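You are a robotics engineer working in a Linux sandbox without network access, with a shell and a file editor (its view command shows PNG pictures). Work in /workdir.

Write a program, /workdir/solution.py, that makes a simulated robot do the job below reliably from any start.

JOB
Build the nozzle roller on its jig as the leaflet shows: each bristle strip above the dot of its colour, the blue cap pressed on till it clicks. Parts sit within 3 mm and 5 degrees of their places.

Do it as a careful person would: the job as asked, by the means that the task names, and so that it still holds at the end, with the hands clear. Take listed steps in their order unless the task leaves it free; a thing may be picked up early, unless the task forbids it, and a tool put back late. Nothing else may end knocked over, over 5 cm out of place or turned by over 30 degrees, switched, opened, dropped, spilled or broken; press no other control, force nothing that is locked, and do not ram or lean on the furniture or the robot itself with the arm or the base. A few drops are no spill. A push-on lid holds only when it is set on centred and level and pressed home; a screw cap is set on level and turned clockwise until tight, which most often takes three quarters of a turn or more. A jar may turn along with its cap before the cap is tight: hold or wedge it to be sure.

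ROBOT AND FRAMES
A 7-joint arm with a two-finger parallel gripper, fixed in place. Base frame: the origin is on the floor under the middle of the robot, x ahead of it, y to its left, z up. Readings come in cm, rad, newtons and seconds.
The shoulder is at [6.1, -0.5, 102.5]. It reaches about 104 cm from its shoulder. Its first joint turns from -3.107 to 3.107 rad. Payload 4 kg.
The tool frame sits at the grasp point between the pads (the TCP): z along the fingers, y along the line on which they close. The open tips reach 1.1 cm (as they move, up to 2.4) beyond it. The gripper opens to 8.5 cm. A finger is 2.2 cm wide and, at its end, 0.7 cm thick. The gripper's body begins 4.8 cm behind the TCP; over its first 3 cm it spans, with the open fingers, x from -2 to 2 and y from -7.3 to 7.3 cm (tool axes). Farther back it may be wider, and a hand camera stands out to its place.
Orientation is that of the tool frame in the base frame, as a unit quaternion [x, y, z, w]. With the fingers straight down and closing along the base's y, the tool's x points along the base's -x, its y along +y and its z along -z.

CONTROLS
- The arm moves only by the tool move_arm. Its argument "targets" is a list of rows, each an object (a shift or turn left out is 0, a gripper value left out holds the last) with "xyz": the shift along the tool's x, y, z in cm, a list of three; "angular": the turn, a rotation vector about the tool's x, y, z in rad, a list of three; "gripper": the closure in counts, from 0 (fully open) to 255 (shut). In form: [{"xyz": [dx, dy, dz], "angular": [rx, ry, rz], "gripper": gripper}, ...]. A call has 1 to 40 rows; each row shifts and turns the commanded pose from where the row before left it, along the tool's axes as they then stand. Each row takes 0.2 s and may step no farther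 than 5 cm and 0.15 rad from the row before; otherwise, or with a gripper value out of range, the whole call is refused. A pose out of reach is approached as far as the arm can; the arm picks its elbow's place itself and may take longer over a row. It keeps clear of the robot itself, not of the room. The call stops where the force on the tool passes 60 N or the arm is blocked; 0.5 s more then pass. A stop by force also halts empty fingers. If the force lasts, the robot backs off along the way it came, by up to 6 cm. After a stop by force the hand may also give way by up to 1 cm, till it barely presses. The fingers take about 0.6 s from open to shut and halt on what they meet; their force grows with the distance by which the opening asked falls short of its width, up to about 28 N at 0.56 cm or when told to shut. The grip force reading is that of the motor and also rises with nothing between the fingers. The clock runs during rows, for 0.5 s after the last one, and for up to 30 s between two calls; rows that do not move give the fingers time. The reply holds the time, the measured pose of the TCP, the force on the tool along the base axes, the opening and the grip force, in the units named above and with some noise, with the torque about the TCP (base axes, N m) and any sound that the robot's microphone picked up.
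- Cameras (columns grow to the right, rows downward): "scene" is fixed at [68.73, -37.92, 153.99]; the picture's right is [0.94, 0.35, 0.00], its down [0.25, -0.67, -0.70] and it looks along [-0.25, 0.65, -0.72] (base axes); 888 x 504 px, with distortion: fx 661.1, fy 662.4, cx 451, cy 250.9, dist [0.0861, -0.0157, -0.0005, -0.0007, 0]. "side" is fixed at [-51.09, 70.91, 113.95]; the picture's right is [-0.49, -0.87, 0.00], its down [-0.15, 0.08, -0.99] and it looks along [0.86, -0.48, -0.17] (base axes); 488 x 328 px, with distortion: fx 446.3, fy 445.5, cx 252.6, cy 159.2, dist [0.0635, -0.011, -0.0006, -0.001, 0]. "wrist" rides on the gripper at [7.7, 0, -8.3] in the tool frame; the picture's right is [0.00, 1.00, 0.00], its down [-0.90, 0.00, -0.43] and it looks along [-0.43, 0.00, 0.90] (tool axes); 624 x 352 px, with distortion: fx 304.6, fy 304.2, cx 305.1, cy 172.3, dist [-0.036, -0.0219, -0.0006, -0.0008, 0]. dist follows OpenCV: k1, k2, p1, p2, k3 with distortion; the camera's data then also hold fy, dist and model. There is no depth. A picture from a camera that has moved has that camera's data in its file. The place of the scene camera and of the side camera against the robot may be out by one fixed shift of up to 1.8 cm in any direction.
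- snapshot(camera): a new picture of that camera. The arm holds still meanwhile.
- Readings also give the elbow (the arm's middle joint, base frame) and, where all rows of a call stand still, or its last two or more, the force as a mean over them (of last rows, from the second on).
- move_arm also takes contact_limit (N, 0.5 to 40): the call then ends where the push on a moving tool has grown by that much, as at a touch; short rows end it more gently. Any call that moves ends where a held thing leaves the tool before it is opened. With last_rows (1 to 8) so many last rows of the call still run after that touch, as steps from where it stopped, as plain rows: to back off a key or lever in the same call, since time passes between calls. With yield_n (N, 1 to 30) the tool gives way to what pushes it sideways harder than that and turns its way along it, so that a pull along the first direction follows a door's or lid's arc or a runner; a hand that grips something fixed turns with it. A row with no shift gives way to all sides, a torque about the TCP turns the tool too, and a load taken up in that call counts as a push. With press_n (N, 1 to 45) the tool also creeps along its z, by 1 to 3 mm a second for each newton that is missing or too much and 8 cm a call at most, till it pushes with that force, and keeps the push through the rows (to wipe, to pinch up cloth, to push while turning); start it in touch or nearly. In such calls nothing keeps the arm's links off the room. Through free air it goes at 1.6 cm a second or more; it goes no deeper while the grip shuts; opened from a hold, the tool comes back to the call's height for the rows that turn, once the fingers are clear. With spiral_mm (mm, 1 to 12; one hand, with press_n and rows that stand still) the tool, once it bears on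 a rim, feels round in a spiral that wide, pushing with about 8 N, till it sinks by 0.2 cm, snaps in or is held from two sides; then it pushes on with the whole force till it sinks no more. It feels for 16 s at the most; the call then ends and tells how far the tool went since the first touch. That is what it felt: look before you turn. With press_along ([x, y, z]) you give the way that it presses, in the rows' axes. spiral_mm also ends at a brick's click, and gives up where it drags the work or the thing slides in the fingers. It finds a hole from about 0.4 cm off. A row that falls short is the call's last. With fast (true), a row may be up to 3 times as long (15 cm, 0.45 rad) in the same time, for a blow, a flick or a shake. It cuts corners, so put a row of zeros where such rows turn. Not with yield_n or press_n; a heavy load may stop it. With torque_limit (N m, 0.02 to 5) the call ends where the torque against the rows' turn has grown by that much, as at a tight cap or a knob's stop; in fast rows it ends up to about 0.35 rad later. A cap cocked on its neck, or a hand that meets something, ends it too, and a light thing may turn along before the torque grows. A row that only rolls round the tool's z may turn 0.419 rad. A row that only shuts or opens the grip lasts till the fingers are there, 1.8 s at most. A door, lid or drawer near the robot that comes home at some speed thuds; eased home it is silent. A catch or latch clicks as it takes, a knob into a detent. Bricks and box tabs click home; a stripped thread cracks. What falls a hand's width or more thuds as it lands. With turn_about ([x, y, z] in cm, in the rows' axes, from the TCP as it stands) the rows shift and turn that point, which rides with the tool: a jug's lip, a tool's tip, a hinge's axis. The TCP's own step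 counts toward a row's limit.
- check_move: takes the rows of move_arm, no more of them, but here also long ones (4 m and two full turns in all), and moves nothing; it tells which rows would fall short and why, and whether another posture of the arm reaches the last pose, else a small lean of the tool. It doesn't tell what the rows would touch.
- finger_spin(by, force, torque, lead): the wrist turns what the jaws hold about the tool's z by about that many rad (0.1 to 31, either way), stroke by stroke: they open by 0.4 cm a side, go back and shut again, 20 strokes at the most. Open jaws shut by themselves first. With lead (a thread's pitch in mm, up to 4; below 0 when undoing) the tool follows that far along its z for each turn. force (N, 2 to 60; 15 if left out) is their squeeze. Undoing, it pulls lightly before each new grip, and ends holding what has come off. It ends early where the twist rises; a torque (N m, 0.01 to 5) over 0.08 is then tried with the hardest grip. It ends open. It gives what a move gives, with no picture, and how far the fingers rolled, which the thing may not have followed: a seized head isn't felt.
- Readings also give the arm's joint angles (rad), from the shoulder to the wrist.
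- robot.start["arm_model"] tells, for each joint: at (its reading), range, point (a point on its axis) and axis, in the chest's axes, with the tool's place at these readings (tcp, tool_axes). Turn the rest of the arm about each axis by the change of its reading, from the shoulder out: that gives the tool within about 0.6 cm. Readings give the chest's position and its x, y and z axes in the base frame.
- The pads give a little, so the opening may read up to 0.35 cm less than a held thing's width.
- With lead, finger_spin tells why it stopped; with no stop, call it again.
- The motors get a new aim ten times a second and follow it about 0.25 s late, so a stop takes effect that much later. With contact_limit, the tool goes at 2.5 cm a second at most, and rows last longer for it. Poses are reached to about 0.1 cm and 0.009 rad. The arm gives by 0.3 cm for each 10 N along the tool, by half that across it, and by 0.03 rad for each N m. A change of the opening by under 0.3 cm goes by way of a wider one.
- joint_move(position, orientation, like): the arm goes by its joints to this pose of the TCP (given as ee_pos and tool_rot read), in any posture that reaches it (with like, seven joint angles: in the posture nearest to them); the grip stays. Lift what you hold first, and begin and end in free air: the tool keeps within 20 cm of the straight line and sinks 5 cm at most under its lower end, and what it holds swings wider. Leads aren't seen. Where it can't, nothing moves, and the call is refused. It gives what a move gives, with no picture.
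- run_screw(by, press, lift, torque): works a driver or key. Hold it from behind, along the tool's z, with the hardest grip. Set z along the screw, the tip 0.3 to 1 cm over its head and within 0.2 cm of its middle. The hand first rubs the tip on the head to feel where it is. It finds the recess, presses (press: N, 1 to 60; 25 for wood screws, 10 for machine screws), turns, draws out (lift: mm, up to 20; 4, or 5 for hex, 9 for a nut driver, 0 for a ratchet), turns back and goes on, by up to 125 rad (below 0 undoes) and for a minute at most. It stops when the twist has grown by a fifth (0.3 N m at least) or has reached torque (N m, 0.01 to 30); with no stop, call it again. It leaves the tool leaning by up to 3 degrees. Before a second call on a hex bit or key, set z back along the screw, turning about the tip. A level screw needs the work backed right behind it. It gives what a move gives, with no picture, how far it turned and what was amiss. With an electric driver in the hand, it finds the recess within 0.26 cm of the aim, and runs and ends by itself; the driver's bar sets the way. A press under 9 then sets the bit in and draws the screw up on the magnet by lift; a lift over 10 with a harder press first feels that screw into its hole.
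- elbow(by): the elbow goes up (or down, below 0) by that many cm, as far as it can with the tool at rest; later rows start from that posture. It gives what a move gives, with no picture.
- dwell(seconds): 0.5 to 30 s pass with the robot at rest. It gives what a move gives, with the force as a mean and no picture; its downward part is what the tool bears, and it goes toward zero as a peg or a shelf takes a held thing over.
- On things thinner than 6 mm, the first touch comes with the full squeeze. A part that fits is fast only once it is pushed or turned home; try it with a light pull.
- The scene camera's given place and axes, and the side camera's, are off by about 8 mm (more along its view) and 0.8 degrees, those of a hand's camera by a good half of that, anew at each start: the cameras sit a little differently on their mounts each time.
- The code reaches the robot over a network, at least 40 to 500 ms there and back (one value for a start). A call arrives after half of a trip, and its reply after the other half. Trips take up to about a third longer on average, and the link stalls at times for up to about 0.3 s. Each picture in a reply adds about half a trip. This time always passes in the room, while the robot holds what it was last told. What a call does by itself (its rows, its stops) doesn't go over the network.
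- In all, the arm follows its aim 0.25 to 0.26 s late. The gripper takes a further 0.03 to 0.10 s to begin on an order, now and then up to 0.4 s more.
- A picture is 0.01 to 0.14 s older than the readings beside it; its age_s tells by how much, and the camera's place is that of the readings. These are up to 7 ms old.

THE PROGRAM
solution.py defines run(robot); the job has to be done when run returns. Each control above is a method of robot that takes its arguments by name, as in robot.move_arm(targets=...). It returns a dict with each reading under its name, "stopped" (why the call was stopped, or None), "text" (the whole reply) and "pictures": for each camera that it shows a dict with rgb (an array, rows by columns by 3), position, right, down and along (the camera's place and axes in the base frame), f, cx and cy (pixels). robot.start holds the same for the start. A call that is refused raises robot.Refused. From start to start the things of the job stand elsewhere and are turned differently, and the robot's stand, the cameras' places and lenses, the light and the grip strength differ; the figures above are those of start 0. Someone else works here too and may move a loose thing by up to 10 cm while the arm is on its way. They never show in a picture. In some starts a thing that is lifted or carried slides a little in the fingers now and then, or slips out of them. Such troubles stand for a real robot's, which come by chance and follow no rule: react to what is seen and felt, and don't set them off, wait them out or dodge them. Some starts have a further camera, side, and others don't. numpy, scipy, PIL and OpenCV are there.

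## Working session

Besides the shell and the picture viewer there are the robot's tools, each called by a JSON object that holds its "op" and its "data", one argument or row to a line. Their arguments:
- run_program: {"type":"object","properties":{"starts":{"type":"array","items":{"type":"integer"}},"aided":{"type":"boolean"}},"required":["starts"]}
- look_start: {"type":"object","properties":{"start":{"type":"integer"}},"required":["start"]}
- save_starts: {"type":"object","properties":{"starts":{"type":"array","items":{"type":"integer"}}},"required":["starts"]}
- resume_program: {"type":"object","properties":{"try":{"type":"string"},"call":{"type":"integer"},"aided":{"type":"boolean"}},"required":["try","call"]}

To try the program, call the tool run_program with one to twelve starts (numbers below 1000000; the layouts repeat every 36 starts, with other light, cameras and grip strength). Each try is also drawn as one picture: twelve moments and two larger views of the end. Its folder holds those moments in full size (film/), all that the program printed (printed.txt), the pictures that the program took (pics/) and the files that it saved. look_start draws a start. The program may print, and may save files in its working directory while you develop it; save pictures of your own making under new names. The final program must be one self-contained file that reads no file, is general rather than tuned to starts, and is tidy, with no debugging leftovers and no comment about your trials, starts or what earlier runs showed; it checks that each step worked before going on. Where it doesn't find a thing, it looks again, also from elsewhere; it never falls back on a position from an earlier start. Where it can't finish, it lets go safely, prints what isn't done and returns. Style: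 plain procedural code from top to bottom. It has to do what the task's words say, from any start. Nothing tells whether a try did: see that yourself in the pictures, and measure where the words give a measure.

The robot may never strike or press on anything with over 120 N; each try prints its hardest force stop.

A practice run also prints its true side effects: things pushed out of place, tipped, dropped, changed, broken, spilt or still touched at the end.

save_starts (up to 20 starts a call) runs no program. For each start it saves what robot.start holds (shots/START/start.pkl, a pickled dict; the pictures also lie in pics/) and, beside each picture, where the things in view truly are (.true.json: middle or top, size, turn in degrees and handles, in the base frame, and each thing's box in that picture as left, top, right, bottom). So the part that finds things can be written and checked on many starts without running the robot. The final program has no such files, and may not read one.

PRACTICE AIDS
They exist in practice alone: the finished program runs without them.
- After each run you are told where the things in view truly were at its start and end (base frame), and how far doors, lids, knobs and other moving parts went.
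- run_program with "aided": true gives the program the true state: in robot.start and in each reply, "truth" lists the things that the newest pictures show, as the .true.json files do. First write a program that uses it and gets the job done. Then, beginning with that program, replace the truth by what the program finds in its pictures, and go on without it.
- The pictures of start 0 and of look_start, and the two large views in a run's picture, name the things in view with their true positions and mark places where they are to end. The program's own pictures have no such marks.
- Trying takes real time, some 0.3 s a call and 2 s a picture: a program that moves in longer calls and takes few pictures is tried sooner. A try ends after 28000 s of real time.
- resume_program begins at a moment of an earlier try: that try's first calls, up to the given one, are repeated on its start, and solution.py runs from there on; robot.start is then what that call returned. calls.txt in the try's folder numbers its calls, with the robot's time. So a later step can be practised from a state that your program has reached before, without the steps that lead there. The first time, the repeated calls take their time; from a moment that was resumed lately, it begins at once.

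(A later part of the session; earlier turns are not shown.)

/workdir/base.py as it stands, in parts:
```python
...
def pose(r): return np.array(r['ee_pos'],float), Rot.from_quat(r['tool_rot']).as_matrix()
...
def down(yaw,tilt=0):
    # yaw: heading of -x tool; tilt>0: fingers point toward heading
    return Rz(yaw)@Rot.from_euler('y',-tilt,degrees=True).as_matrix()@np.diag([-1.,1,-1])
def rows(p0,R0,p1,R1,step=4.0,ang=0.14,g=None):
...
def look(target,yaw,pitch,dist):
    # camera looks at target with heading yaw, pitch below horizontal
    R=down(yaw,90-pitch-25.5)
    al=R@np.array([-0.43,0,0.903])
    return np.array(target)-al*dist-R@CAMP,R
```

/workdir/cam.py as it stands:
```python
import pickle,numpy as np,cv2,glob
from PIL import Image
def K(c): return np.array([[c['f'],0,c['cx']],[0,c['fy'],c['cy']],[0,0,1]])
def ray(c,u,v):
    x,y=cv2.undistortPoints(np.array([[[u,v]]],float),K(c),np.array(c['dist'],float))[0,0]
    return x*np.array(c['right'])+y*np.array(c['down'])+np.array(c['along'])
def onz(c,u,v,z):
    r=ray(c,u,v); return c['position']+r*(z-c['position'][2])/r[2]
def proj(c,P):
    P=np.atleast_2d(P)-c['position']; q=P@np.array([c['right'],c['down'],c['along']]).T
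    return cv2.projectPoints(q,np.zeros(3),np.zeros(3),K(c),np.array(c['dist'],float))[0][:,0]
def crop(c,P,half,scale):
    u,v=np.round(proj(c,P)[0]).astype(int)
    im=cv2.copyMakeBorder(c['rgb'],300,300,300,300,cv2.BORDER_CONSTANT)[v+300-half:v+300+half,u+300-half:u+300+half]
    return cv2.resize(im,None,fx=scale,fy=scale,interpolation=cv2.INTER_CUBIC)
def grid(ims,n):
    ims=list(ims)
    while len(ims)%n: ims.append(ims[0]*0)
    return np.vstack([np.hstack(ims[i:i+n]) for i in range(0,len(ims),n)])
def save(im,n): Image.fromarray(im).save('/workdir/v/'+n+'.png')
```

View /workdir/v/a.png

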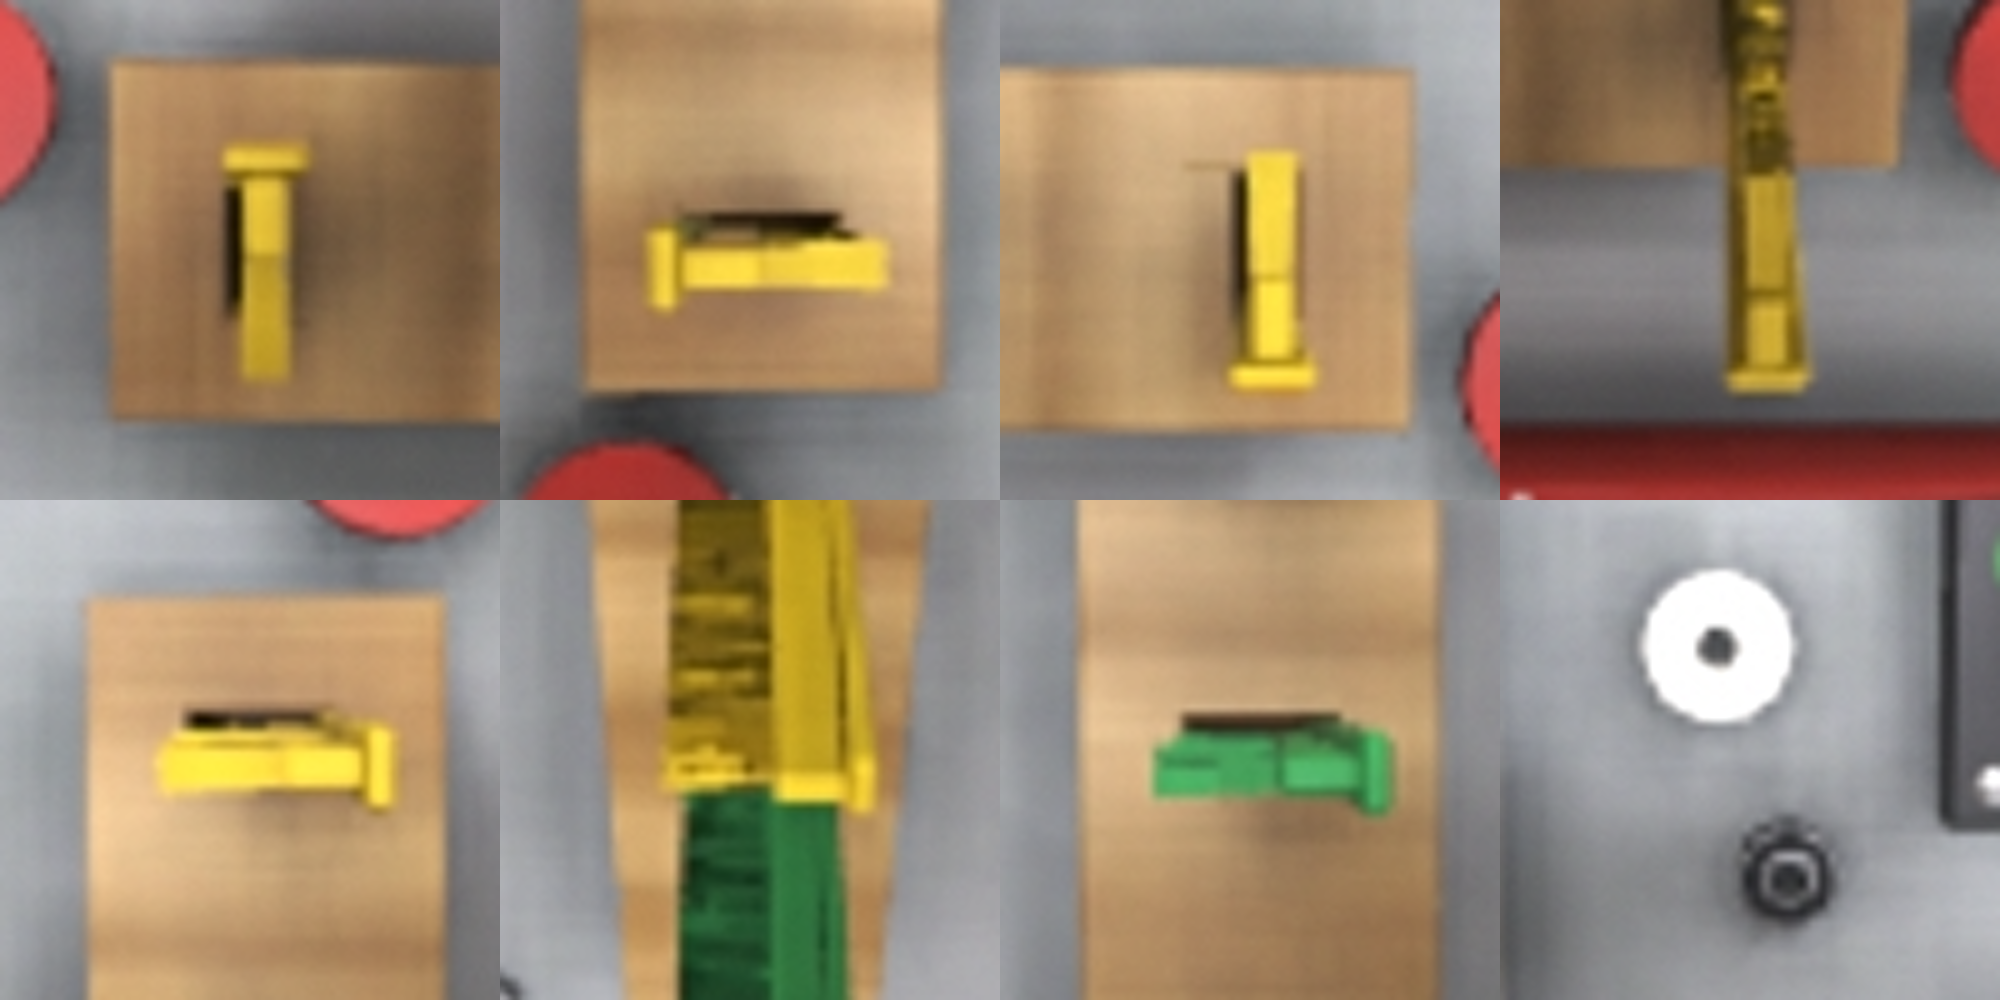

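```bash
cd /workdir; cat > ba0.py <<'E'
from cam import *
from scipy.spatial.transform import Rotation as Rot
from scipy.optimize import least_squares
from scipy import ndimage as ndi
L=dict(pickle.load(open('runs/005_start0/log.pkl','rb')))
L['over']=pickle.load(open('runs/004_start0/log.pkl','rb'))[0][1]
def dots(J,r,a,z): return np.array([[J[0]+r*np.cos(a+k*np.pi/2),J[1]+r*np.sin(a+k*np.pi/2),z] for k in range(4)])
D0=dots([59.55,22.85],3.78,np.pi/4,73)
obs=[]
for k,r in L.items():
    if 'pose' in r:
        p,R=r['pose']; c=r['pictures']['wrist']
        print(k,np.round(R.T@(c['position']-p),2),np.round(R.T@c['along'],4),end=' | ')
    c=r['pictures']['wrist']; im=c['rgb'].astype(float)
    for i,P in enumerate(D0):
        s=(np.minimum(im[...,0],im[...,1])-im[...,2]) if i%2 else im[...,1]-np.maximum(im[...,0],im[...,2])
        if (P-c['position'])@c['along']<5: continue
        u,v=proj(c,P)[0]
        if not(15<u<609 and 15<v<337): continue
        lab,n=ndi.label(s>30)
        l=lab[int(v),int(u)]
        if not l: continue
        m=lab==l; m2=ndi.binary_dilation(m,iterations=3)
        top=np.median(s[ndi.binary_erosion(m)]); w=np.clip((s/top-0.2)/0.6,0,1)*m2
        yy,xx=np.nonzero(m2); ww=w[yy,xx]
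        t=np.linspace(0,2*np.pi,60,endpoint=False); ring=proj(c,P+0.8*np.c_[np.cos(t),np.sin(t),0*t])
        A=cv2.contourArea(ring.astype(np.float32))
        off=ring.mean(0)-[u,v]
        obs.append((k,i,np.array([xx@ww,yy@ww])/ww.sum()-off,0.8*np.sqrt(ww.sum()/A),c))
print()
print([(o[0],o[1],round(o[3],3)) for o in obs])
med=np.median([o[3] for o in obs]); obs=[o for o in obs if abs(o[3]-med)<0.012]
def corr(c,x):
    M=np.array([c['right'],c['down'],c['along']]).T
    c=dict(c); c['position']=c['position']+M@x[:3]; M=M@Rot.from_rotvec(x[3:6]).as_matrix(); c['right'],c['down'],c['along']=M.T
    return c
def res(x):
    D=dots(x[6:8],x[8],x[9],x[10])
    return np.concatenate([proj(corr(o[4],x),D[o[1]])[0]-o[2] for o in obs])
r=least_squares(res,np.r_[np.zeros(6),59.55,22.85,3.78,np.pi/4,73])
cov=np.linalg.inv(r.jac.T@r.jac)*np.mean(r.fun**2)
print(np.round(r.x,4),np.round(np.sqrt(np.diag(cov)),4),np.sqrt(np.mean(r.fun**2)))
for o,e in zip(obs,r.fun.reshape(-1,2)): print(o[0],o[1],np.round(e,2),end='; ')
np.save('x0.npy',r.x)
E
python3 ba0.py
```

```text
t45 [ 7.67  0.06 -8.29] [-4.299e-01 -6.000e-04  9.030e-01] | t45b [ 7.67  0.02 -8.3 ] [-4.302e-01  5.000e-04  9.027e-01] | o45 [ 7.62 -0.01 -8.25] [-0.4284  0.001   0.9036] | t135 [ 7.57 -0.09 -8.31] [-0.4312  0.0012  0.9023] | o135 [ 7.61 -0.02 -8.26] [-4.293e-01 -6.000e-04  9.031e-01] | t225 [ 7.7  -0.01 -8.2 ] [-0.4302 -0.0018  0.9028] | t315 [ 7.81  0.07 -8.22] [-0.4323 -0.0011  0.9017] | o315 [ 7.77  0.07 -8.29] [-4.289e-01 -6.000e-04  9.033e-01] | s315 [ 7.78  0.02 -8.21] [-0.4328 -0.0018  0.9015] | s225 [ 7.7  -0.01 -8.23] [-0.4328  0.0014  0.9015] | s135 [ 7.64 -0.05 -8.27] [-0.4314  0.002   0.9022] | s135o [ 7.69 -0.02 -8.37] [-4.297e-01  1.000e-04  9.030e-01] | s45 [ 7.66  0.04 -8.19] [-0.4312  0.0019  0.9022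] | s45o [ 7.61  0.04 -8.22] [-0.4287 -0.0019  0.9034] | g45 [ 7.62  0.03 -8.26] [-0.4306  0.0033  0.9025] | red [ 7.59  0.04 -8.26] [-4.270e-01 -7.000e-04  9.041e-01] | cap [ 7.65  0.04 -8.26] [-4.295e-01 -1.000e-04  9.031e-01] | cap2 [ 7.63  0.05 -8.26] [-0.4311  0.0015  0.9023] | up [ 7.65  0.02 -8.25] [-4.299e-01  2.000e-04  9.029e-01] | pul [ 7.61 -0.01 -8.25] [-4.293e-01  9.000e-04  9.032e-01] | 
[('t45', 1, np.float64(0.827)), ('t45', 2, np.float64(0.82)), ('t45', 3, np.float64(0.825)), ('t45b', 0, np.float64(0.554)), ('t45b', 1, np.float64(0.785)), ('t45b', 2, np.float64(0.819)), ('t45b', 3, np.float64(0.808)), ('o45', 1, np.float64(0.825)), ('o45', 2, np.float64(0.834)), ('o45', 3, np.float64(0.822)), ('t135', 0, np.float64(0.822)), ('t135', 1, np.float64(0.789)), ('t135', 2, np.float64(0.681)), ('t135', 3, np.float64(0.778)), ('o135', 0, np.float64(0.829)), ('o135', 2, np.float64(0.82)), ('o135', 3, np.float64(0.815)), ('t225', 0, np.float64(0.821)), ('t225', 1, np.float64(0.819)), ('t225', 3, np.float64(0.734)), ('t315', 0, np.float64(0.82)), ('t315', 1, np.float64(0.812)), ('t315', 2, np.float64(0.758)), ('t315', 3, np.float64(0.784)), ('o315', 0, np.float64(0.823)), ('o315', 1, np.float64(0.822)), ('o315', 2, np.float64(0.826)), ('s315', 2, np.float64(0.825)), ('s225', 1, np.float64(0.824)), ('s225', 2, np.float64(0.832)), ('s135', 1, np.float64(0.826)), ('s45', 1, np.float64(0.787)), ('s45', 3, np.float64(0.629)), ('s45o', 1, np.float64(0.867)), ('s45o', 2, np.float64(0.85)), ('s45o', 3, np.float64(0.863)), ('g45', 1, np.float64(0.586)), ('g45', 2, np.float64(0.834)), ('cap', 2, np.float64(0.833)), ('cap', 3, np.float64(0.832)), ('up', 1, np.float64(0.873)), ('up', 2, np.float64(0.847)), ('up', 3, np.float64(0.868)), ('pul', 0, np.float64(0.82)), ('pul', 1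, np.float64(0.827)), ('pul', 3, np.float64(0.814)), ('over', 1, np.float64(0.856)), ('over', 2, np.float64(0.841)), ('over', 3, np.float64(0.853))]
[-1.39900e-01 -1.47100e-01  1.58900e-01  2.00000e-04  7.00000e-04
  1.00000e-04  5.93883e+01  2.26708e+01  3.71000e+00  7.84900e-01
  7.31465e+01] [0.0372 0.0387 0.0134 0.0013 0.0012 0.0004 0.0036 0.0037 0.0035 0.001
 0.0129] 0.18237510360677306
t45 1 [0.2  0.28]; t45 2 [0.1  0.07]; t45 3 [0.15 0.21]; t45b 2 [ 0.16 -0.02]; o45 1 [ 0.24 -0.21]; o45 2 [ 0.12 -0.21]; o45 3 [ 0.17 -0.18]; t135 0 [0.05 0.15]; o135 0 [ 0.12 -0.06]; o135 2 [-0.06 -0.23]; o135 3 [-0.13 -0.32]; t225 0 [-0.02 -0.03]; t225 1 [ 0.03 -0.01]; t315 0 [ 0.04 -0.24]; t315 1 [ 0.14 -0.07]; o315 0 [-0.25  0.37]; o315 1 [-0.15  0.48]; o315 2 [-0.09  0.52]; s315 2 [-0.17 -0.11]; s225 1 [-0.14 -0.21]; s225 2 [-0.08 -0.01]; s135 1 [-0.27 -0.22]; g45 2 [ 0.08 -0.18]; cap 2 [0.01 0.01]; cap 3 [0.04 0.06]; pul 0 [0.06 0.2 ]; pul 1 [-0.12  0.04]; pul 3 [-0.16  0.05]; 
```

```bash
cd /workdir; cat > e3.py <<'E'
def run(robot):
    R=down(135); p=np.array([50.,10,95])
    r=robot.joint_move(position=list(p),orientation=list(Rot.from_matrix(R).as_quat()),like=[0.2,0.6,0,1.3,0,1.2,-1.1])
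    print(r['text'])
    st={'p':p.copy(),'R':R.copy()}
    def show(tag,r):
        p1,R1=pose(r)
        print(tag,r['t'],np.round(st['R'].T@(p1-st['p'])*10,1),np.round(Rot.from_matrix(st['R'].T@R1).as_rotvec()*1000,0),r['ft_force'],r['stopped'] or '')
    def mv(tag,rs,**k):
        for w in rs:
            st['p']=st['p']+st['R']@np.array(w.get('xyz',[0,0,0])); st['R']=st['R']@Rot.from_rotvec(w.get('angular',[0,0,0])).as_matrix()
        r=robot.move_arm(targets=rs,**k); show(tag,r); return r
    show('jm',r)
    def cam():
        r=robot.dwell(seconds=0.5); show('dw',r); r=robot.dwell(seconds=0.5); show('dw',r); c=robot.snapshot(camera='wrist')['pictures']['wrist']; p1,R1=pose(r)
        print('   cam',np.round(R1.T@(c['position']-p1),2),np.round(R1.T@c['along'],4),np.round(R1.T@c['right'],4))
    cam()
    mv('big',[{'xyz':[3,0,0],'angular':[0,0,0.14]}]*5); cam()
    mv('big',[{'xyz':[-3,0,0],'angular':[0,0,-0.14]}]*5+[{}]*2); cam()
    for i in range(5): mv('z.3',[{'xyz':[0,0,0.3]}])
    for i in range(5): mv('z.02',[{'xyz':[0,0,0.02]}])
    for i in range(3): mv('z.002',[{'xyz':[0,0,0.002]}])
    for i in range(5): mv('rot',[{'angular':[0.005,0,0]}])
    for i in range(5): mv('cl',[{'xyz':[0,0,0.3]}],contact_limit=3)
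    for i in range(4): mv('z.05x10',[{'xyz':[0,0,0.05]}]*10)
    for i in range(3): mv('z.01x20',[{'xyz':[0,0,0.01]}]*20)
    for i in range(3): mv('z.3+0',[{'xyz':[0,0,-0.3]},{},{}])
    for i in range(3): mv('yield',[{'xyz':[0,0,0.3]}],yield_n=3)
    for i in range(2): mv('press',[{}],press_n=3)
    for g in (60,120,180,220,255): r=mv('g',[{'gripper':g}]); print(g,r['grip_width'],r['grasp_force'])
E
cat base.py e3.py > solution.py
```

```text
(no output)
```

{"op": "run_program", "data": {
  "starts": [0]
}}

```text
start 0: the program ran to its end; ended at 91 s after 55 calls; force stops 0; side effects: none; picture: runs/006_start0/film.png
truly, at the start (base frame, cm): yellow bristle strip middle [41.4, 23.7, 78.5], turned -45.0 degrees; green bristle strip middle [48.4, 30.8, 78.5], turned -45.0 degrees; yellow bristle strip middle [52.0, 34.3, 78.5], turned -45.0 degrees; green bristle strip middle [44.9, 27.2, 78.5], turned -45.0 degrees; red thread guard middle [35.7, 21.4, 72.4], turned 20.0 degrees; white toothed pulley middle [65.2, 30.9, 72.6], turned -9.0 degrees; sealed bearing middle [60.8, 33.3, 72.4], turned -138.0 degrees; blue bearing cap middle [57.5, 5.7, 72.9], turned -56.0 degrees
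truly, at the end (base frame, cm): yellow bristle strip middle [41.4, 23.7, 78.5], turned -45.0 degrees; green bristle strip middle [48.4, 30.8, 78.5], turned -45.0 degrees; yellow bristle strip middle [52.0, 34.3, 78.5], turned -45.0 degrees; green bristle strip middle [44.9, 27.2, 78.5], turned -45.0 degrees; red thread guard middle [35.7, 21.4, 72.4], turned 20.0 degrees; white toothed pulley middle [65.2, 30.9, 72.6], turned -9.0 degrees; sealed bearing middle [60.8, 33.3, 72.4], turned -138.0 degrees; blue bearing cap middle [57.5, 5.7, 72.9], turned -56.0 degrees; leaflet middle [73.6, 37.2, 86.8], turned -45.0 degrees; red scrap tray middle [33.8, 38.0, 73.2], turned -45.0 degrees
1.  3.  0.] [0.2, -0.9, 0.6] 
z.3 24.1 [0.4 0.3 2.1] [-3.  3.  0.] [-0.1, -0.3, -0.2] 
z.3 25.2 [0.6 0.2 1. ] [-1.  3.  0.] [-0.5, 0.3, 0.2] 
z.3 26.4 [0.6 0.2 1.3] [-1.  3.  0.] [0.6, 0.5, 1.1] 
z.02 27.5 [0.6 0.2 0.7] [-1.  3.  0.] [0.2, 0.3, 0.5] 
z.02 28.7 [0.6 0.2 0.6] [-1.  3.  0.] [-0.5, -0.6, 0.6] 
z.02 29.8 [0.6 0.2 0.4] [-1.  3.  0.] [0.4, -0.2, 0.2] 
z.02 31.0 [0.6 0.2 0.2] [-1.  3.  0.] [-0.5, 0.2, 0.8] 
z.02 32.1 [0.6 0.2 0. ] [-1.  3.  0.] [0.2, -0.2, 0.0] 
z.002 33.2 [ 0.6  0.2 -0. ] [-1.  3.  0.] [0.1, 0.4, -0.7] 
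z.002 34.4 [ 0.6  0.2 -0. ] [-1.  3.  0.] [-0.6, 0.5, -0.1] 
z.002 35.6 [ 0.6  0.2 -0.1] [-1.  3.  0.] [-0.6, 0.0, -0.3] 
rot 36.7 [ 0.2 -0.  -0.3] [ 1. -0. -1.] [-0.5, -0.2, 0.3] 
rot 37.9 [ 0.2 -0.   0.3] [-6.  0. -1.] [0.1, 0.4, -0.5] 
rot 39.0 [0.2 0.1 0. ] [-1.  3. -1.] [-0.4, -0.4, -0.3] 
rot 40.1 [0.7 0.4 0.1] [-4. -4. -1.] [-0.4, -0.9, 0.5] 
rot 41.3 [0.8 0.  0.2] [-1.  1. -1.] [-0.1, -0.6, 1.0] 
cl 42.4 [ 0.8 -0.   0.9] [-2. -1. -1.] [-0.1, -0.3, -0.8] 
cl 43.6 [ 0.7 -0.   0.1] [-1.  1. -1.] [0.6, 0.5, 0.0] 
cl 44.8 [-0.3 -0.6  0.3] [-1.  1. -1.] [0.6, 0.3, -0.3] 
cl 45.9 [ 0.1 -0.7  0.3] [-1.  1. -1.] [0.3, 0.1, -0.1] 
cl 47.1 [ 0.  -0.5  0.4] [-1.  1. -1.] [0.9, 0.0, 0.7] 
z.05x10 50.0 [-0.2 -0.6 -0.5] [-1.  1. -1.] [-0.4, -0.2, -0.1] 
z.05x10 53.0 [-1.4  0.2  0. ] [-1.  1. -1.] [-0.2, 0.1, 1.4] 
z.05x10 55.9 [-0.8 -0.3  0.7] [-1.  1. -1.] [-0.4, -0.2, 0.8] 
z.05x10 58.9 [-1.   0.2 -0.6] [-1.  1. -1.] [-0.2, 0.2, 0.1] 
z.01x20 63.8 [-0.5 -0.7  0.4] [-1.  1. -1.] [1.2, 0.7, -0.1] 
z.01x20 68.7 [ 0.6 -0.2 -0.5] [-1.  1. -1.] [-0.3, 1.0, -0.2] 
z.01x20 73.7 [-0.1 -0.9 -0.4] [-1.  1. -1.] [-0.7, 0.2, -0.2] 
z.3+0 75.2 [-0.2 -0.6 -0.8] [-1.  1. -1.] [0.1, -0.5, -0.1] 
z.3+0 76.8 [-0.4 -0.4  0.2] [-1.  1. -1.] [-0.5, 0.2, -0.5] 
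z.3+0 78.3 [-0.4 -0.4 -0.5] [-1.  1. -1.] [0.5, 0.3, -0.1] 
yield 79.4 [-0.3 -0.4  0.2] [-1.  1. -1.] [-0.7, 0.0, -0.3] 
yield 80.6 [-0.3 -0.6 -0.8] [-1.  1. -1.] [-0.7, -0.9, -1.0] 
yield 81.7 [-0.6 -0.4 -0.4] [-1.  1. -1.] [0.2, 0.0, 0.1] 
press 82.8 [-0.6 -0.3  0.9] [-1.  1. -1.] [0.3, -0.5, -0.5] 
press 83.9 [-0.7 -0.7  1.7] [-1.  1. -1.] [-0.1, 0.0, -0.2] 
g 85.3 [-0.7 -0.7  1.7] [-1.  1. -1.] [-0.5, -0.3, -0.2] 
60 6.52 0.1
g 86.6 [-0.7 -0.4  2.9] [-1.  1. -1.] [-0.1, 1.0, 0.1] 
120 4.52 0.0
g 87.9 [-0.6 -0.4  2.9] [-1.  1. -1.] [0.6, -0.7, -0.5] 
180 2.52 0.0
g 89.3 [-0.6 -0.4  2.9] [-1.  1. -1.] [-0.4, 0.1, 0.5] 
220 1.11 0.1
g 90.6 [-0.6 -0.4  2.9] [-1.  1. -1.] [0.7, 0.2, 0.7] 
255 0.0 21.5
```

```bash
cd /workdir; head -28 runs/006_start0/printed.txt | cut -c1-150; cat runs/006_start0/printed.txt | wc
```

```text
t: 5.7
ee_pos: [50.02, 10.0, 95.0]
tool_rot: [0.924, -0.383, 0.0, 0.003]
ft_force: [0.2, -0.2, 0.4]
moment: [-0.03, 0.0, -0.02]
grip_width: 8.51
grasp_force: 0.1
joint angles: [0.091, 0.44, -0.192, 1.627, 0.096, 1.087, -1.094]
elbow: [23.92, 1.3, 140.66]
chest position: [-0.01, 0.01, 102.47]
chest axes: [[1.0, 0.0, 0.0], [0.0, 1.0, 0.0], [0.0, 0.0, 1.0]]
jm 5.7 [ 0.1 -0.1  0. ] [-6.  2.  0.] [0.2, -0.2, 0.4] 
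dw 7.1 [ 0.1 -0.1  0. ] [-4.  2.  0.] [0.0, -0.7, -0.1] 
dw 8.6 [ 0.1 -0.1  0. ] [-4.  2.  0.] [0.2, 0.3, -0.1] 
   cam [ 7.65 -0.02 -8.29] [-4.305e-01  7.000e-04  9.027e-01] [-8.0e-04  1.0e+00 -1.2e-03]
big 11.3 [ 1.8  0.1 -0.7] [ 0. -6.  2.] [0.2, 0.8, -0.1] 
dw 12.8 [ 1.3  0.1 -0.9] [ 0. -3. -1.] [-0.3, 0.2, -1.1] 
dw 14.2 [ 1.2  0.1 -0.8] [ 0. -3. -1.] [-0.6, 0.2, 0.8] 
   cam [ 7.63  0.03 -8.26] [-4.301e-01  3.000e-04  9.028e-01] [-1.e-04  1.e+00 -4.e-04]
big 17.2 [0.8 0.4 1.7] [-1.  3. -1.] [0.5, -0.2, -0.4] 
dw 18.6 [0.7 0.4 1.7] [-1.  3.  0.] [-0.1, 0.0, 0.1] 
dw 20.0 [0.7 0.4 1.7] [-1.  3.  0.] [-0.6, 0.6, 0.3] 
   cam [ 7.61 -0.06 -8.25] [-0.4292  0.0021  0.9032] [ 8.0e-04  1.0e+00 -1.9e-03]
z.3 21.8 [0.7 0.3 1.8] [-1.  3.  0.] [0.1, -1.0, -0.4] 
z.3 22.9 [0.7 0.1 1.9] [-1.  3.  0.] [0.2, -0.9, 0.6] 
z.3 24.1 [0.4 0.3 2.1] [-3.  3.  0.] [-0.1, -0.3, -0.2] 
z.3 25.2 [0.6 0.2 1. ] [-1.  3.  0.] [-0.5, 0.3, 0.2] 
z.3 26.4 [0.6 0.2 1.3] [-1.  3.  0.] [0.6, 0.5, 1.1] 
     71     702    3705
```

```bash
cd /workdir; cat > t1.py <<'E'
from cam import *
from scipy import ndimage as ndi
L=dict(pickle.load(open('runs/005_start0/log.pkl','rb')))
def edge(im,p0,p1,w=0):
    t=np.linspace(0,1,200); P=np.array(p0)+np.outer(t,np.subtract(p1,p0))
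    g=ndi.map_coordinates(im,[P[:,1],P[:,0]],order=1)
    a,b=g[:20].mean(),g[-20:].mean()
    f=np.clip((g-a)/(b-a),0,1); return (1-f.mean())*np.linalg.norm(np.subtract(p1,p0)),abs(a-b)
for k,r in L.items():
    c=r['pictures']['wrist']; p,R=r['pose']; im=c['rgb'].astype(float).mean(2)
    e=[edge(im,(186,229),(186,238)),edge(im,(434,229),(434,238)),edge(im,(207,262),(196,262)),edge(im,(413,262),(424,262))]
    tip=proj(c,p+R@np.array([0,0,0]))[0]
    print(k,np.round([x[0] for x in e],2),np.round([x[1] for x in e]),np.round(tip,2))
E
python3 t1.py
```

```text
t45 [4.84 4.92 5.63 4.67] [144.  84.  85.  76.] [303.49 266.78]
t45b [5.   6.91 5.6  4.66] [133.  37. 136.  90.] [304.34 266.42]
o45 [4.36 3.96 5.65 4.71] [194. 192. 186. 177.] [304.97 267.1 ]
t135 [5.16 4.23 5.57 4.63] [109. 141.  85. 111.] [307.07 263.53]
o135 [4.41 4.47 5.58 4.76] [160.  83. 134.  10.] [305.89 266.25]
t225 [5.13 4.33 4.72 4.71] [ 91. 132.  69. 150.] [306.09 269.07]
t315 [4.73 4.47 5.61 4.69] [128.  96. 101. 108.] [303.51 270.34]
o315 [4.45 4.07 5.6  4.1 ] [177. 180. 161. 141.] [303.33 269.1 ]
s315 [4.51 4.31 5.62 4.42] [157. 105. 141.   8.] [305.   269.58]
s225 [6.88 4.1  5.55 4.75] [ 32. 159. 111. 170.] [304.79 267.51]
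s135 [5.2  4.38 5.65 4.74] [102. 140.  66. 146.] [305.55 265.93]
s135o [5.4  4.76 5.59 4.73] [71. 65. 63. 74.] [305.85 265.71]
s45 [5.05 3.13 5.48 4.46] [142. 150.  28.  52.] [302.88 268.03]
s45o [7.31 5.17 5.33 4.69] [ 19.  58. 214. 138.] [304.41 267.4 ]
g45 [7.91 6.73 5.27 4.64] [14. 40. 27. 44.] [303.4  266.16]
red [4.76 6.43 5.61 4.74] [131.  33. 138.  40.] [304.19 266.66]
cap [5.2  4.73 5.58 3.52] [ 95.  89. 146.  59.] [303.94 267.06]
cap2 [4.96 4.71 5.6  4.74] [127.  89. 145.  90.] [303.02 265.89]
up [4.94 4.32 5.56 2.38] [107. 132. 107. 105.] [304.22 266.96]
pul [5.08 4.26 5.52 4.68] [127. 103. 159. 120.] [305.29 266.54]
```

```bash
cd /workdir; cat >> cam.py <<'E'
from scipy.spatial.transform import Rotation as Rot
from scipy import ndimage as ndi
def corr(c,x):
    M=np.array([c['right'],c['down'],c['along']]).T
    c=dict(c); c['position']=c['position']+M@x[:3]; M=M@Rot.from_rotvec(x[3:6]).as_matrix(); c['right'],c['down'],c['along']=M.T
    return c
def rect(c,O,a,b,half,res=0.01,ticks=0.5):
    t=np.arange(-half,half+1e-9,res); A,B=np.meshgrid(t,-t)
    P=np.array(O)+A.reshape(-1,1)*np.array(a)+B.reshape(-1,1)*np.array(b)
    q=proj(c,P).reshape(len(t),len(t),2).astype(np.float32)
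    im=cv2.remap(c['rgb'],q[...,0],q[...,1],cv2.INTER_CUBIC)
    if ticks:
        for x in np.arange(-np.floor(half/ticks)*ticks,half,ticks):
            for y in np.arange(-np.floor(half/ticks)*ticks,half,ticks):
                cv2.circle(im,(int(round((x+half)/res)),int(round((half-y)/res))),1,(0,255,255),-1)
    return im
E
cat > t2.py <<'E'
from cam import *
from scipy.optimize import least_squares
L=dict(pickle.load(open('runs/005_start0/log.pkl','rb'))); x=np.load('x0.npy')
C={k:corr(r['pictures']['wrist'],x) for k,r in L.items()}
u=np.array([.7071,.7071,0]); v=np.array([-.7071,.7071,0])
# core top height: agreement of oblique and top views
for z in np.arange(85.2,86.3,0.1):
    O=[x[6],x[7],z]
    M=[]
    for k in ['t45','o45','o135','o315','t135','t315']:
        im=rect(C[k],O,u,v,2,0.02,0).astype(float); M.append(np.clip((im[...,2]-im[...,1]-10)/40,0,1))
    print(round(z,2),np.round(np.var(M,axis=0).mean(),4),end='; ')
z=85.7
save(grid([rect(C[k],[x[6],x[7],z],u,v,2.4) for k in ['t135','t315','o45','o315']]+[rect(C[k],46*u-12.5*v+[0,0,84.5],u,v,1.6,0.01*1.6/2.4) [:481,:481] for k in ['s315','s135','s135o','s45o']],4),'a')
E
python3 t2.py
```

```text
85.2 0.0864; 85.3 0.0852; 85.4 0.0834; 85.5 0.0809; 85.6 0.0775; 85.7 0.0733; 85.8 0.0689; 85.9 0.0651; 86.0 0.0635; 86.1 0.0654; 86.2 0.0705; 
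```

View /workdir/v/a.png

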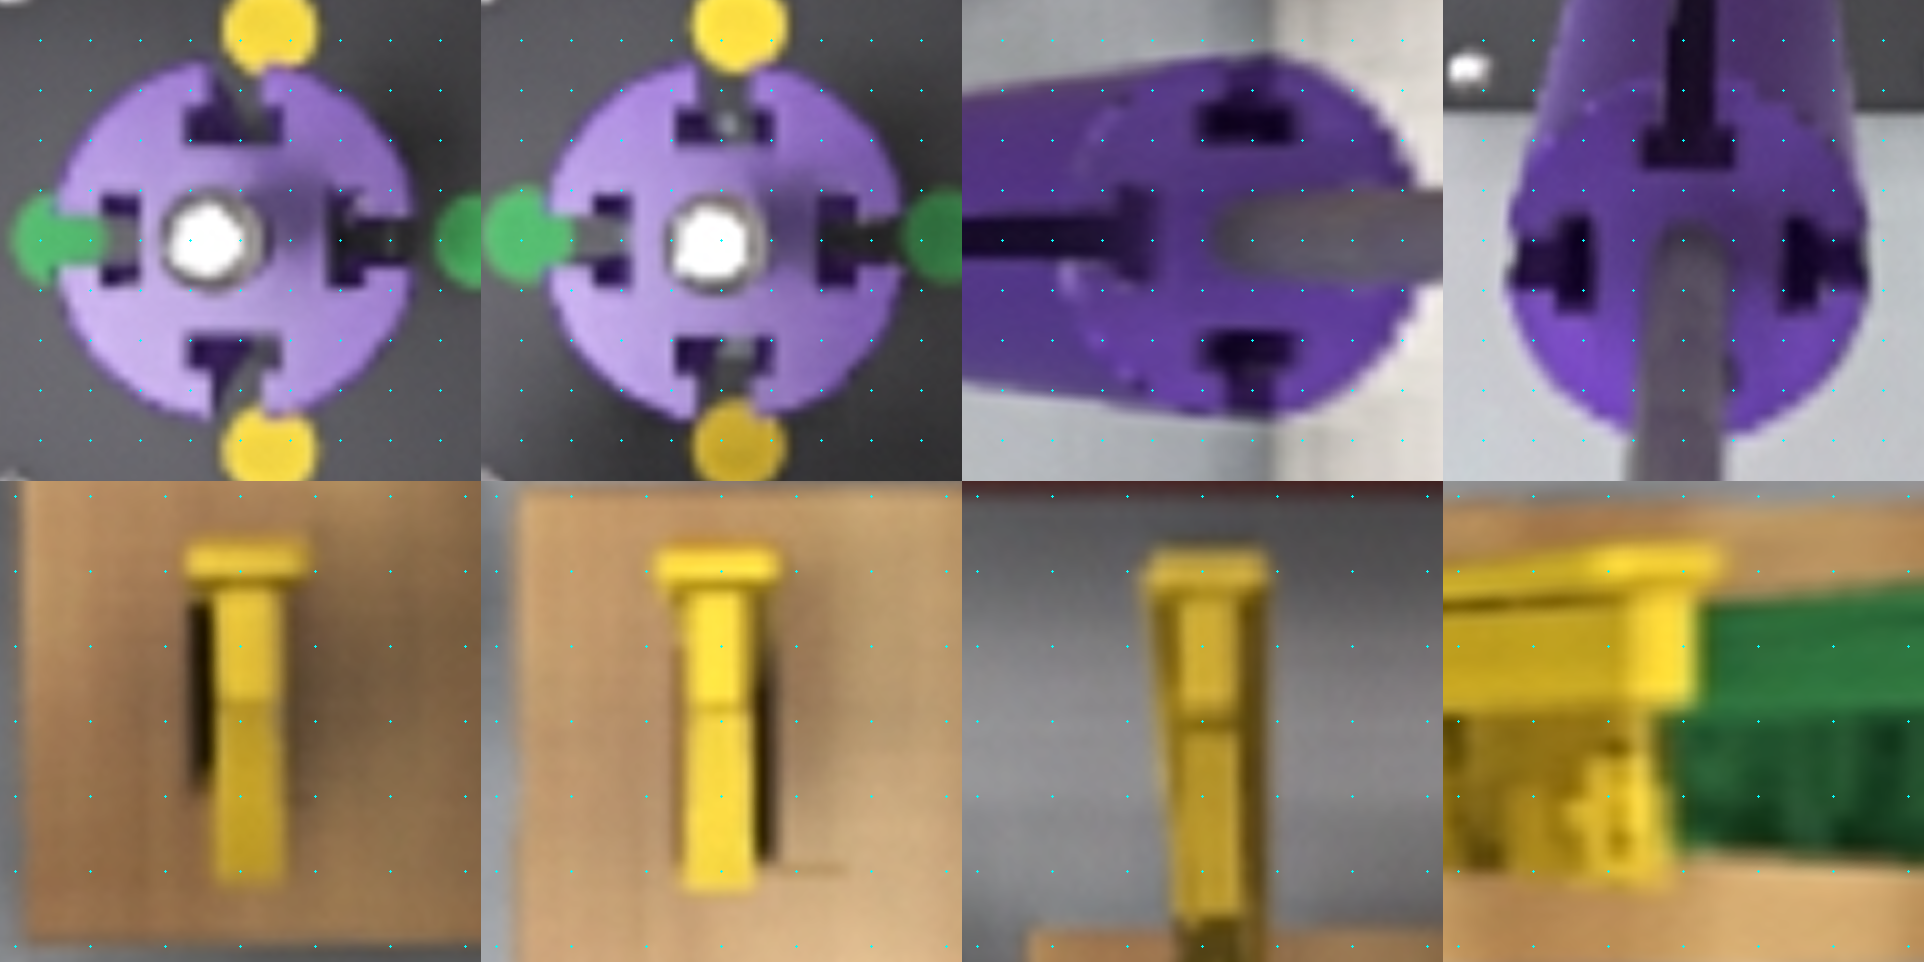

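```bash
cd /workdir; cat > e4.py <<'E'
def run(robot):
    R=down(135); p=np.array([59.4,22.6,97])
    r=robot.joint_move(position=list(p),orientation=list(Rot.from_matrix(R).as_quat()),like=[0.2,0.6,0,1.3,0,1.2,-1.1])
    st={'p':p.copy(),'R':R.copy()}; log=[]
    def mv(tag,rs,snap=False,**k):
        for w in rs:
            st['p']=st['p']+st['R']@np.array(w.get('xyz',[0,0,0])); st['R']=st['R']@Rot.from_rotvec(w.get('angular',[0,0,0])).as_matrix()
        r=robot.move_arm(targets=rs,**k)
        c=robot.snapshot(camera='wrist')['pictures']['wrist'] if snap else None
        log.append((tag,st['p'].copy(),st['R'].copy(),r,c))
    for i in range(16): mv('x+',[{'xyz':[0.04,0,0]}])
    for i in range(16): mv('x-',[{'xyz':[-0.04,0,0]}])
    for i in range(16): mv('x+',[{'xyz':[0.04,0,0]}])
    for i in range(12): mv('z+',[{'xyz':[0,0,0.1]}])
    for i in range(12): mv('z-',[{'xyz':[0,0,-0.1]}])
    for i in range(8): mv('yy',[{'xyz':[0,0.5,0]},{'xyz':[0,-0.5,0]},{},{}],snap=i<4)
    for i in range(4): mv('rr',[{'angular':[0,0.1,0]},{'angular':[0,-0.1,0]},{},{}],snap=True)
    J=np.array([59.4,22.6,86])
    for yaw,pitch,d in [(135,72,19),(90,60,19),(90,70,30),(180,72,19),(225,72,19),(270,72,19),(315,65,19),(225,65,30),(135,65,19)]:
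        p,R=look(J,yaw,pitch,d)
        mv('view',rows(st['p'],st['R'],p,R)+[{}]*4,snap=True)
    pickle.dump(log,open('log.pkl','wb'))
E
cat base.py e4.py > solution.py
```

```text
(no output)
```

{"op": "run_program", "data": {
  "starts": [0]
}}

```text
start 0: the program ran to its end; ended at 149 s after 111 calls; force stops 0; side effects: none; picture: runs/007_start0/film.png
truly, at the start (base frame, cm): yellow bristle strip middle [41.4, 23.7, 78.5], turned -45.0 degrees; green bristle strip middle [48.4, 30.8, 78.5], turned -45.0 degrees; yellow bristle strip middle [52.0, 34.3, 78.5], turned -45.0 degrees; green bristle strip middle [44.9, 27.2, 78.5], turned -45.0 degrees; red thread guard middle [35.7, 21.4, 72.4], turned 20.0 degrees; white toothed pulley middle [65.2, 30.9, 72.6], turned -9.0 degrees; sealed bearing middle [60.8, 33.3, 72.4], turned -138.0 degrees; blue bearing cap middle [57.5, 5.7, 72.9], turned -56.0 degrees
truly, at the end (base frame, cm): yellow bristle strip middle [41.4, 23.7, 78.5], turned -45.0 degrees; green bristle strip middle [48.4, 30.8, 78.5], turned -45.0 degrees; yellow bristle strip middle [52.0, 34.3, 78.5], turned -45.0 degrees; green bristle strip middle [44.9, 27.2, 78.5], turned -45.0 degrees; red thread guard middle [35.7, 21.4, 72.4], turned 20.0 degrees; white toothed pulley middle [65.2, 30.9, 72.6], turned -9.0 degrees; sealed bearing middle [60.8, 33.3, 72.4], turned -138.0 degrees; blue bearing cap middle [57.5, 5.7, 72.9], turned -56.0 degrees; leaflet middle [73.6, 37.2, 86.8], turned -45.0 degrees; red scrap tray middle [33.8, 38.0, 73.2], turned -45.0 degrees; electric cross screwdriver middle [38.1, 57.9, 87.9], turned -45.0 degrees; way bar (green end pushed in: it drives in; red: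 o middle [38.4, 58.3, 82.8], slid to -0.5 (shut -0.5, open 0.5)
truly, parts that move: way bar (green end pushed in: it drives in; red: o slides from -5 (shut) to 5 (open) mm: -5 at the start, -5 to -5 on the way, -5 at the end; electric cross screwdriver shaft turns from 0 (shut) to 360 (open) degrees: 0 at the start, 0 to 0 on the way, 0 at the end
```

```bash
cd /workdir; cat > t3.py <<'E'
exec(open('base.py').read())
L=pickle.load(open('runs/007_start0/log.pkl','rb'))
p0=L[0][1]; last=None
for tag,p,R,r,c in L:
    p1,R1=pose(r)
    if tag!=last: print('\n'+tag,end=' ')
    last=tag
    e=np.round(R.T@(p1-p)*100).astype(int)
    print('%d,%d,%d'%tuple(e),end=' ')
    if c is not None:
        print(np.round(Rot.from_matrix(R.T@R1).as_rotvec()*1000),np.round(R1.T@(c['position']-p1),2),np.round(R1.T@c['along']*1000,1),np.round(R1.T@c['right']*1000,1)[[0,2]])
E
python3 t3.py
```

```text
x+ 3,0,4 -3,1,0 -7,1,0 7,-1,11 11,3,8 6,2,8 2,2,8 -2,2,8 5,7,7 4,-3,10 -1,-4,-3 6,2,0 -1,6,3 3,12,5 -3,11,4 -7,11,4 
x- -3,11,4 1,12,4 5,12,4 6,-4,5 12,-4,4 3,-8,4 4,1,4 -2,-2,5 3,-1,5 -1,-6,1 -12,-8,-8 -8,-7,-4 -9,3,-2 -4,1,6 0,1,5 -4,-2,5 
x+ -7,-1,5 -8,-13,4 -1,-8,5 -6,-8,5 -2,-2,5 -6,-4,-7 -10,-4,-7 -4,-11,6 -6,-10,5 -10,-8,-6 -4,-4,3 1,0,1 -4,0,0 1,4,0 -2,-3,-5 -5,1,-6 
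z+ -2,1,-4 -3,0,-2 -3,0,-12 14,-4,1 8,1,-6 2,11,3 4,10,3 -1,2,4 7,5,-1 -5,-1,-8 -3,1,-8 7,4,-4 
z- 10,-5,-5 -1,-11,-5 8,7,-11 7,6,3 5,6,2 2,4,1 7,-4,1 7,1,-1 7,1,1 7,1,10 -5,-3,0 5,3,2 
yy 0,11,0 [-1.  3.  3.] [ 7.67 -0.05 -8.27] [-4.302e+02  1.000e-01  9.027e+02] [ 0.1 -0. ]
-4,-5,-11 [-1.  3.  3.] [ 7.66 -0.01 -8.27] [-4.303e+02  1.000e-01  9.027e+02] [0.1 0.1]
0,-5,0 [-1.  3.  3.] [ 7.66 -0.03 -8.26] [-430.1    0.   902.8] [-0.   0.1]
0,0,-5 [-1.  3.  2.] [ 7.66 -0.02 -8.25] [-4.300e+02 -4.000e-01  9.028e+02] [-0.8  0.2]
-4,5,-2 -2,-4,8 -7,4,-8 -2,-2,-6 
rr -7,3,-16 [-1. -2. -4.] [ 7.64 -0.03 -8.24] [-429.4   -1.5  903.1] [-1.7  1. ]
-7,1,-14 [-0. -0.  0.] [ 7.67 -0.02 -8.22] [-4.294e+02  1.000e-01  9.031e+02] [-0.2 -0.2]
0,-2,-7 [ 2. -1. -1.] [ 7.63 -0.03 -8.3 ] [-429.3    0.   903.2] [-0.2 -0.1]
6,1,-5 [ 2. -1.  0.] [ 7.62 -0.04 -8.23] [-430.8    1.   902.5] [ 0.4 -0.9]

view -5,-2,-3 [-0. -1.  0.] [ 7.65 -0.05 -8.24] [-4.292e+02  2.000e-01  9.032e+02] [-0.3 -0.5]
-4,-1,2 [-0. -4. -1.] [ 7.68  0.01 -8.26] [-4.290e+02  4.000e-01  9.032e+02] [-0.1 -0.6]
0,-13,1 [ 1. -1.  0.] [ 7.62 -0.   -8.23] [-4.300e+02  6.000e-01  9.028e+02] [ 0.6 -0.4]
-2,-6,-2 [2. 3. 0.] [ 7.67 -0.06 -8.23] [-429.4    1.7  903.1] [-0.1 -1.9]
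-2,8,-6 [-0. -1.  4.] [ 7.71 -0.06 -8.23] [-431.4    2.1  902.2] [ 1.1 -1.6]
-3,1,-6 [-1.  1. -0.] [ 7.73 -0.01 -8.25] [-4.321e+02 -4.000e-01  9.018e+02] [-0.8  0. ]
2,-3,-1 [-4.  2.  3.] [ 7.72  0.04 -8.28] [-4.301e+02 -3.000e-01  9.029e+02] [0.2 0.3]
-7,-10,-3 [ 2.  7. -0.] [ 7.72 -0.05 -8.25] [-4.320e+02  1.000e-01  9.019e+02] [-1.3 -0.8]
7,-1,-4 [-3. -1. -1.] [ 7.65 -0.02 -8.25] [-429.1    0.   903.3] [-0.5 -0.3]
```

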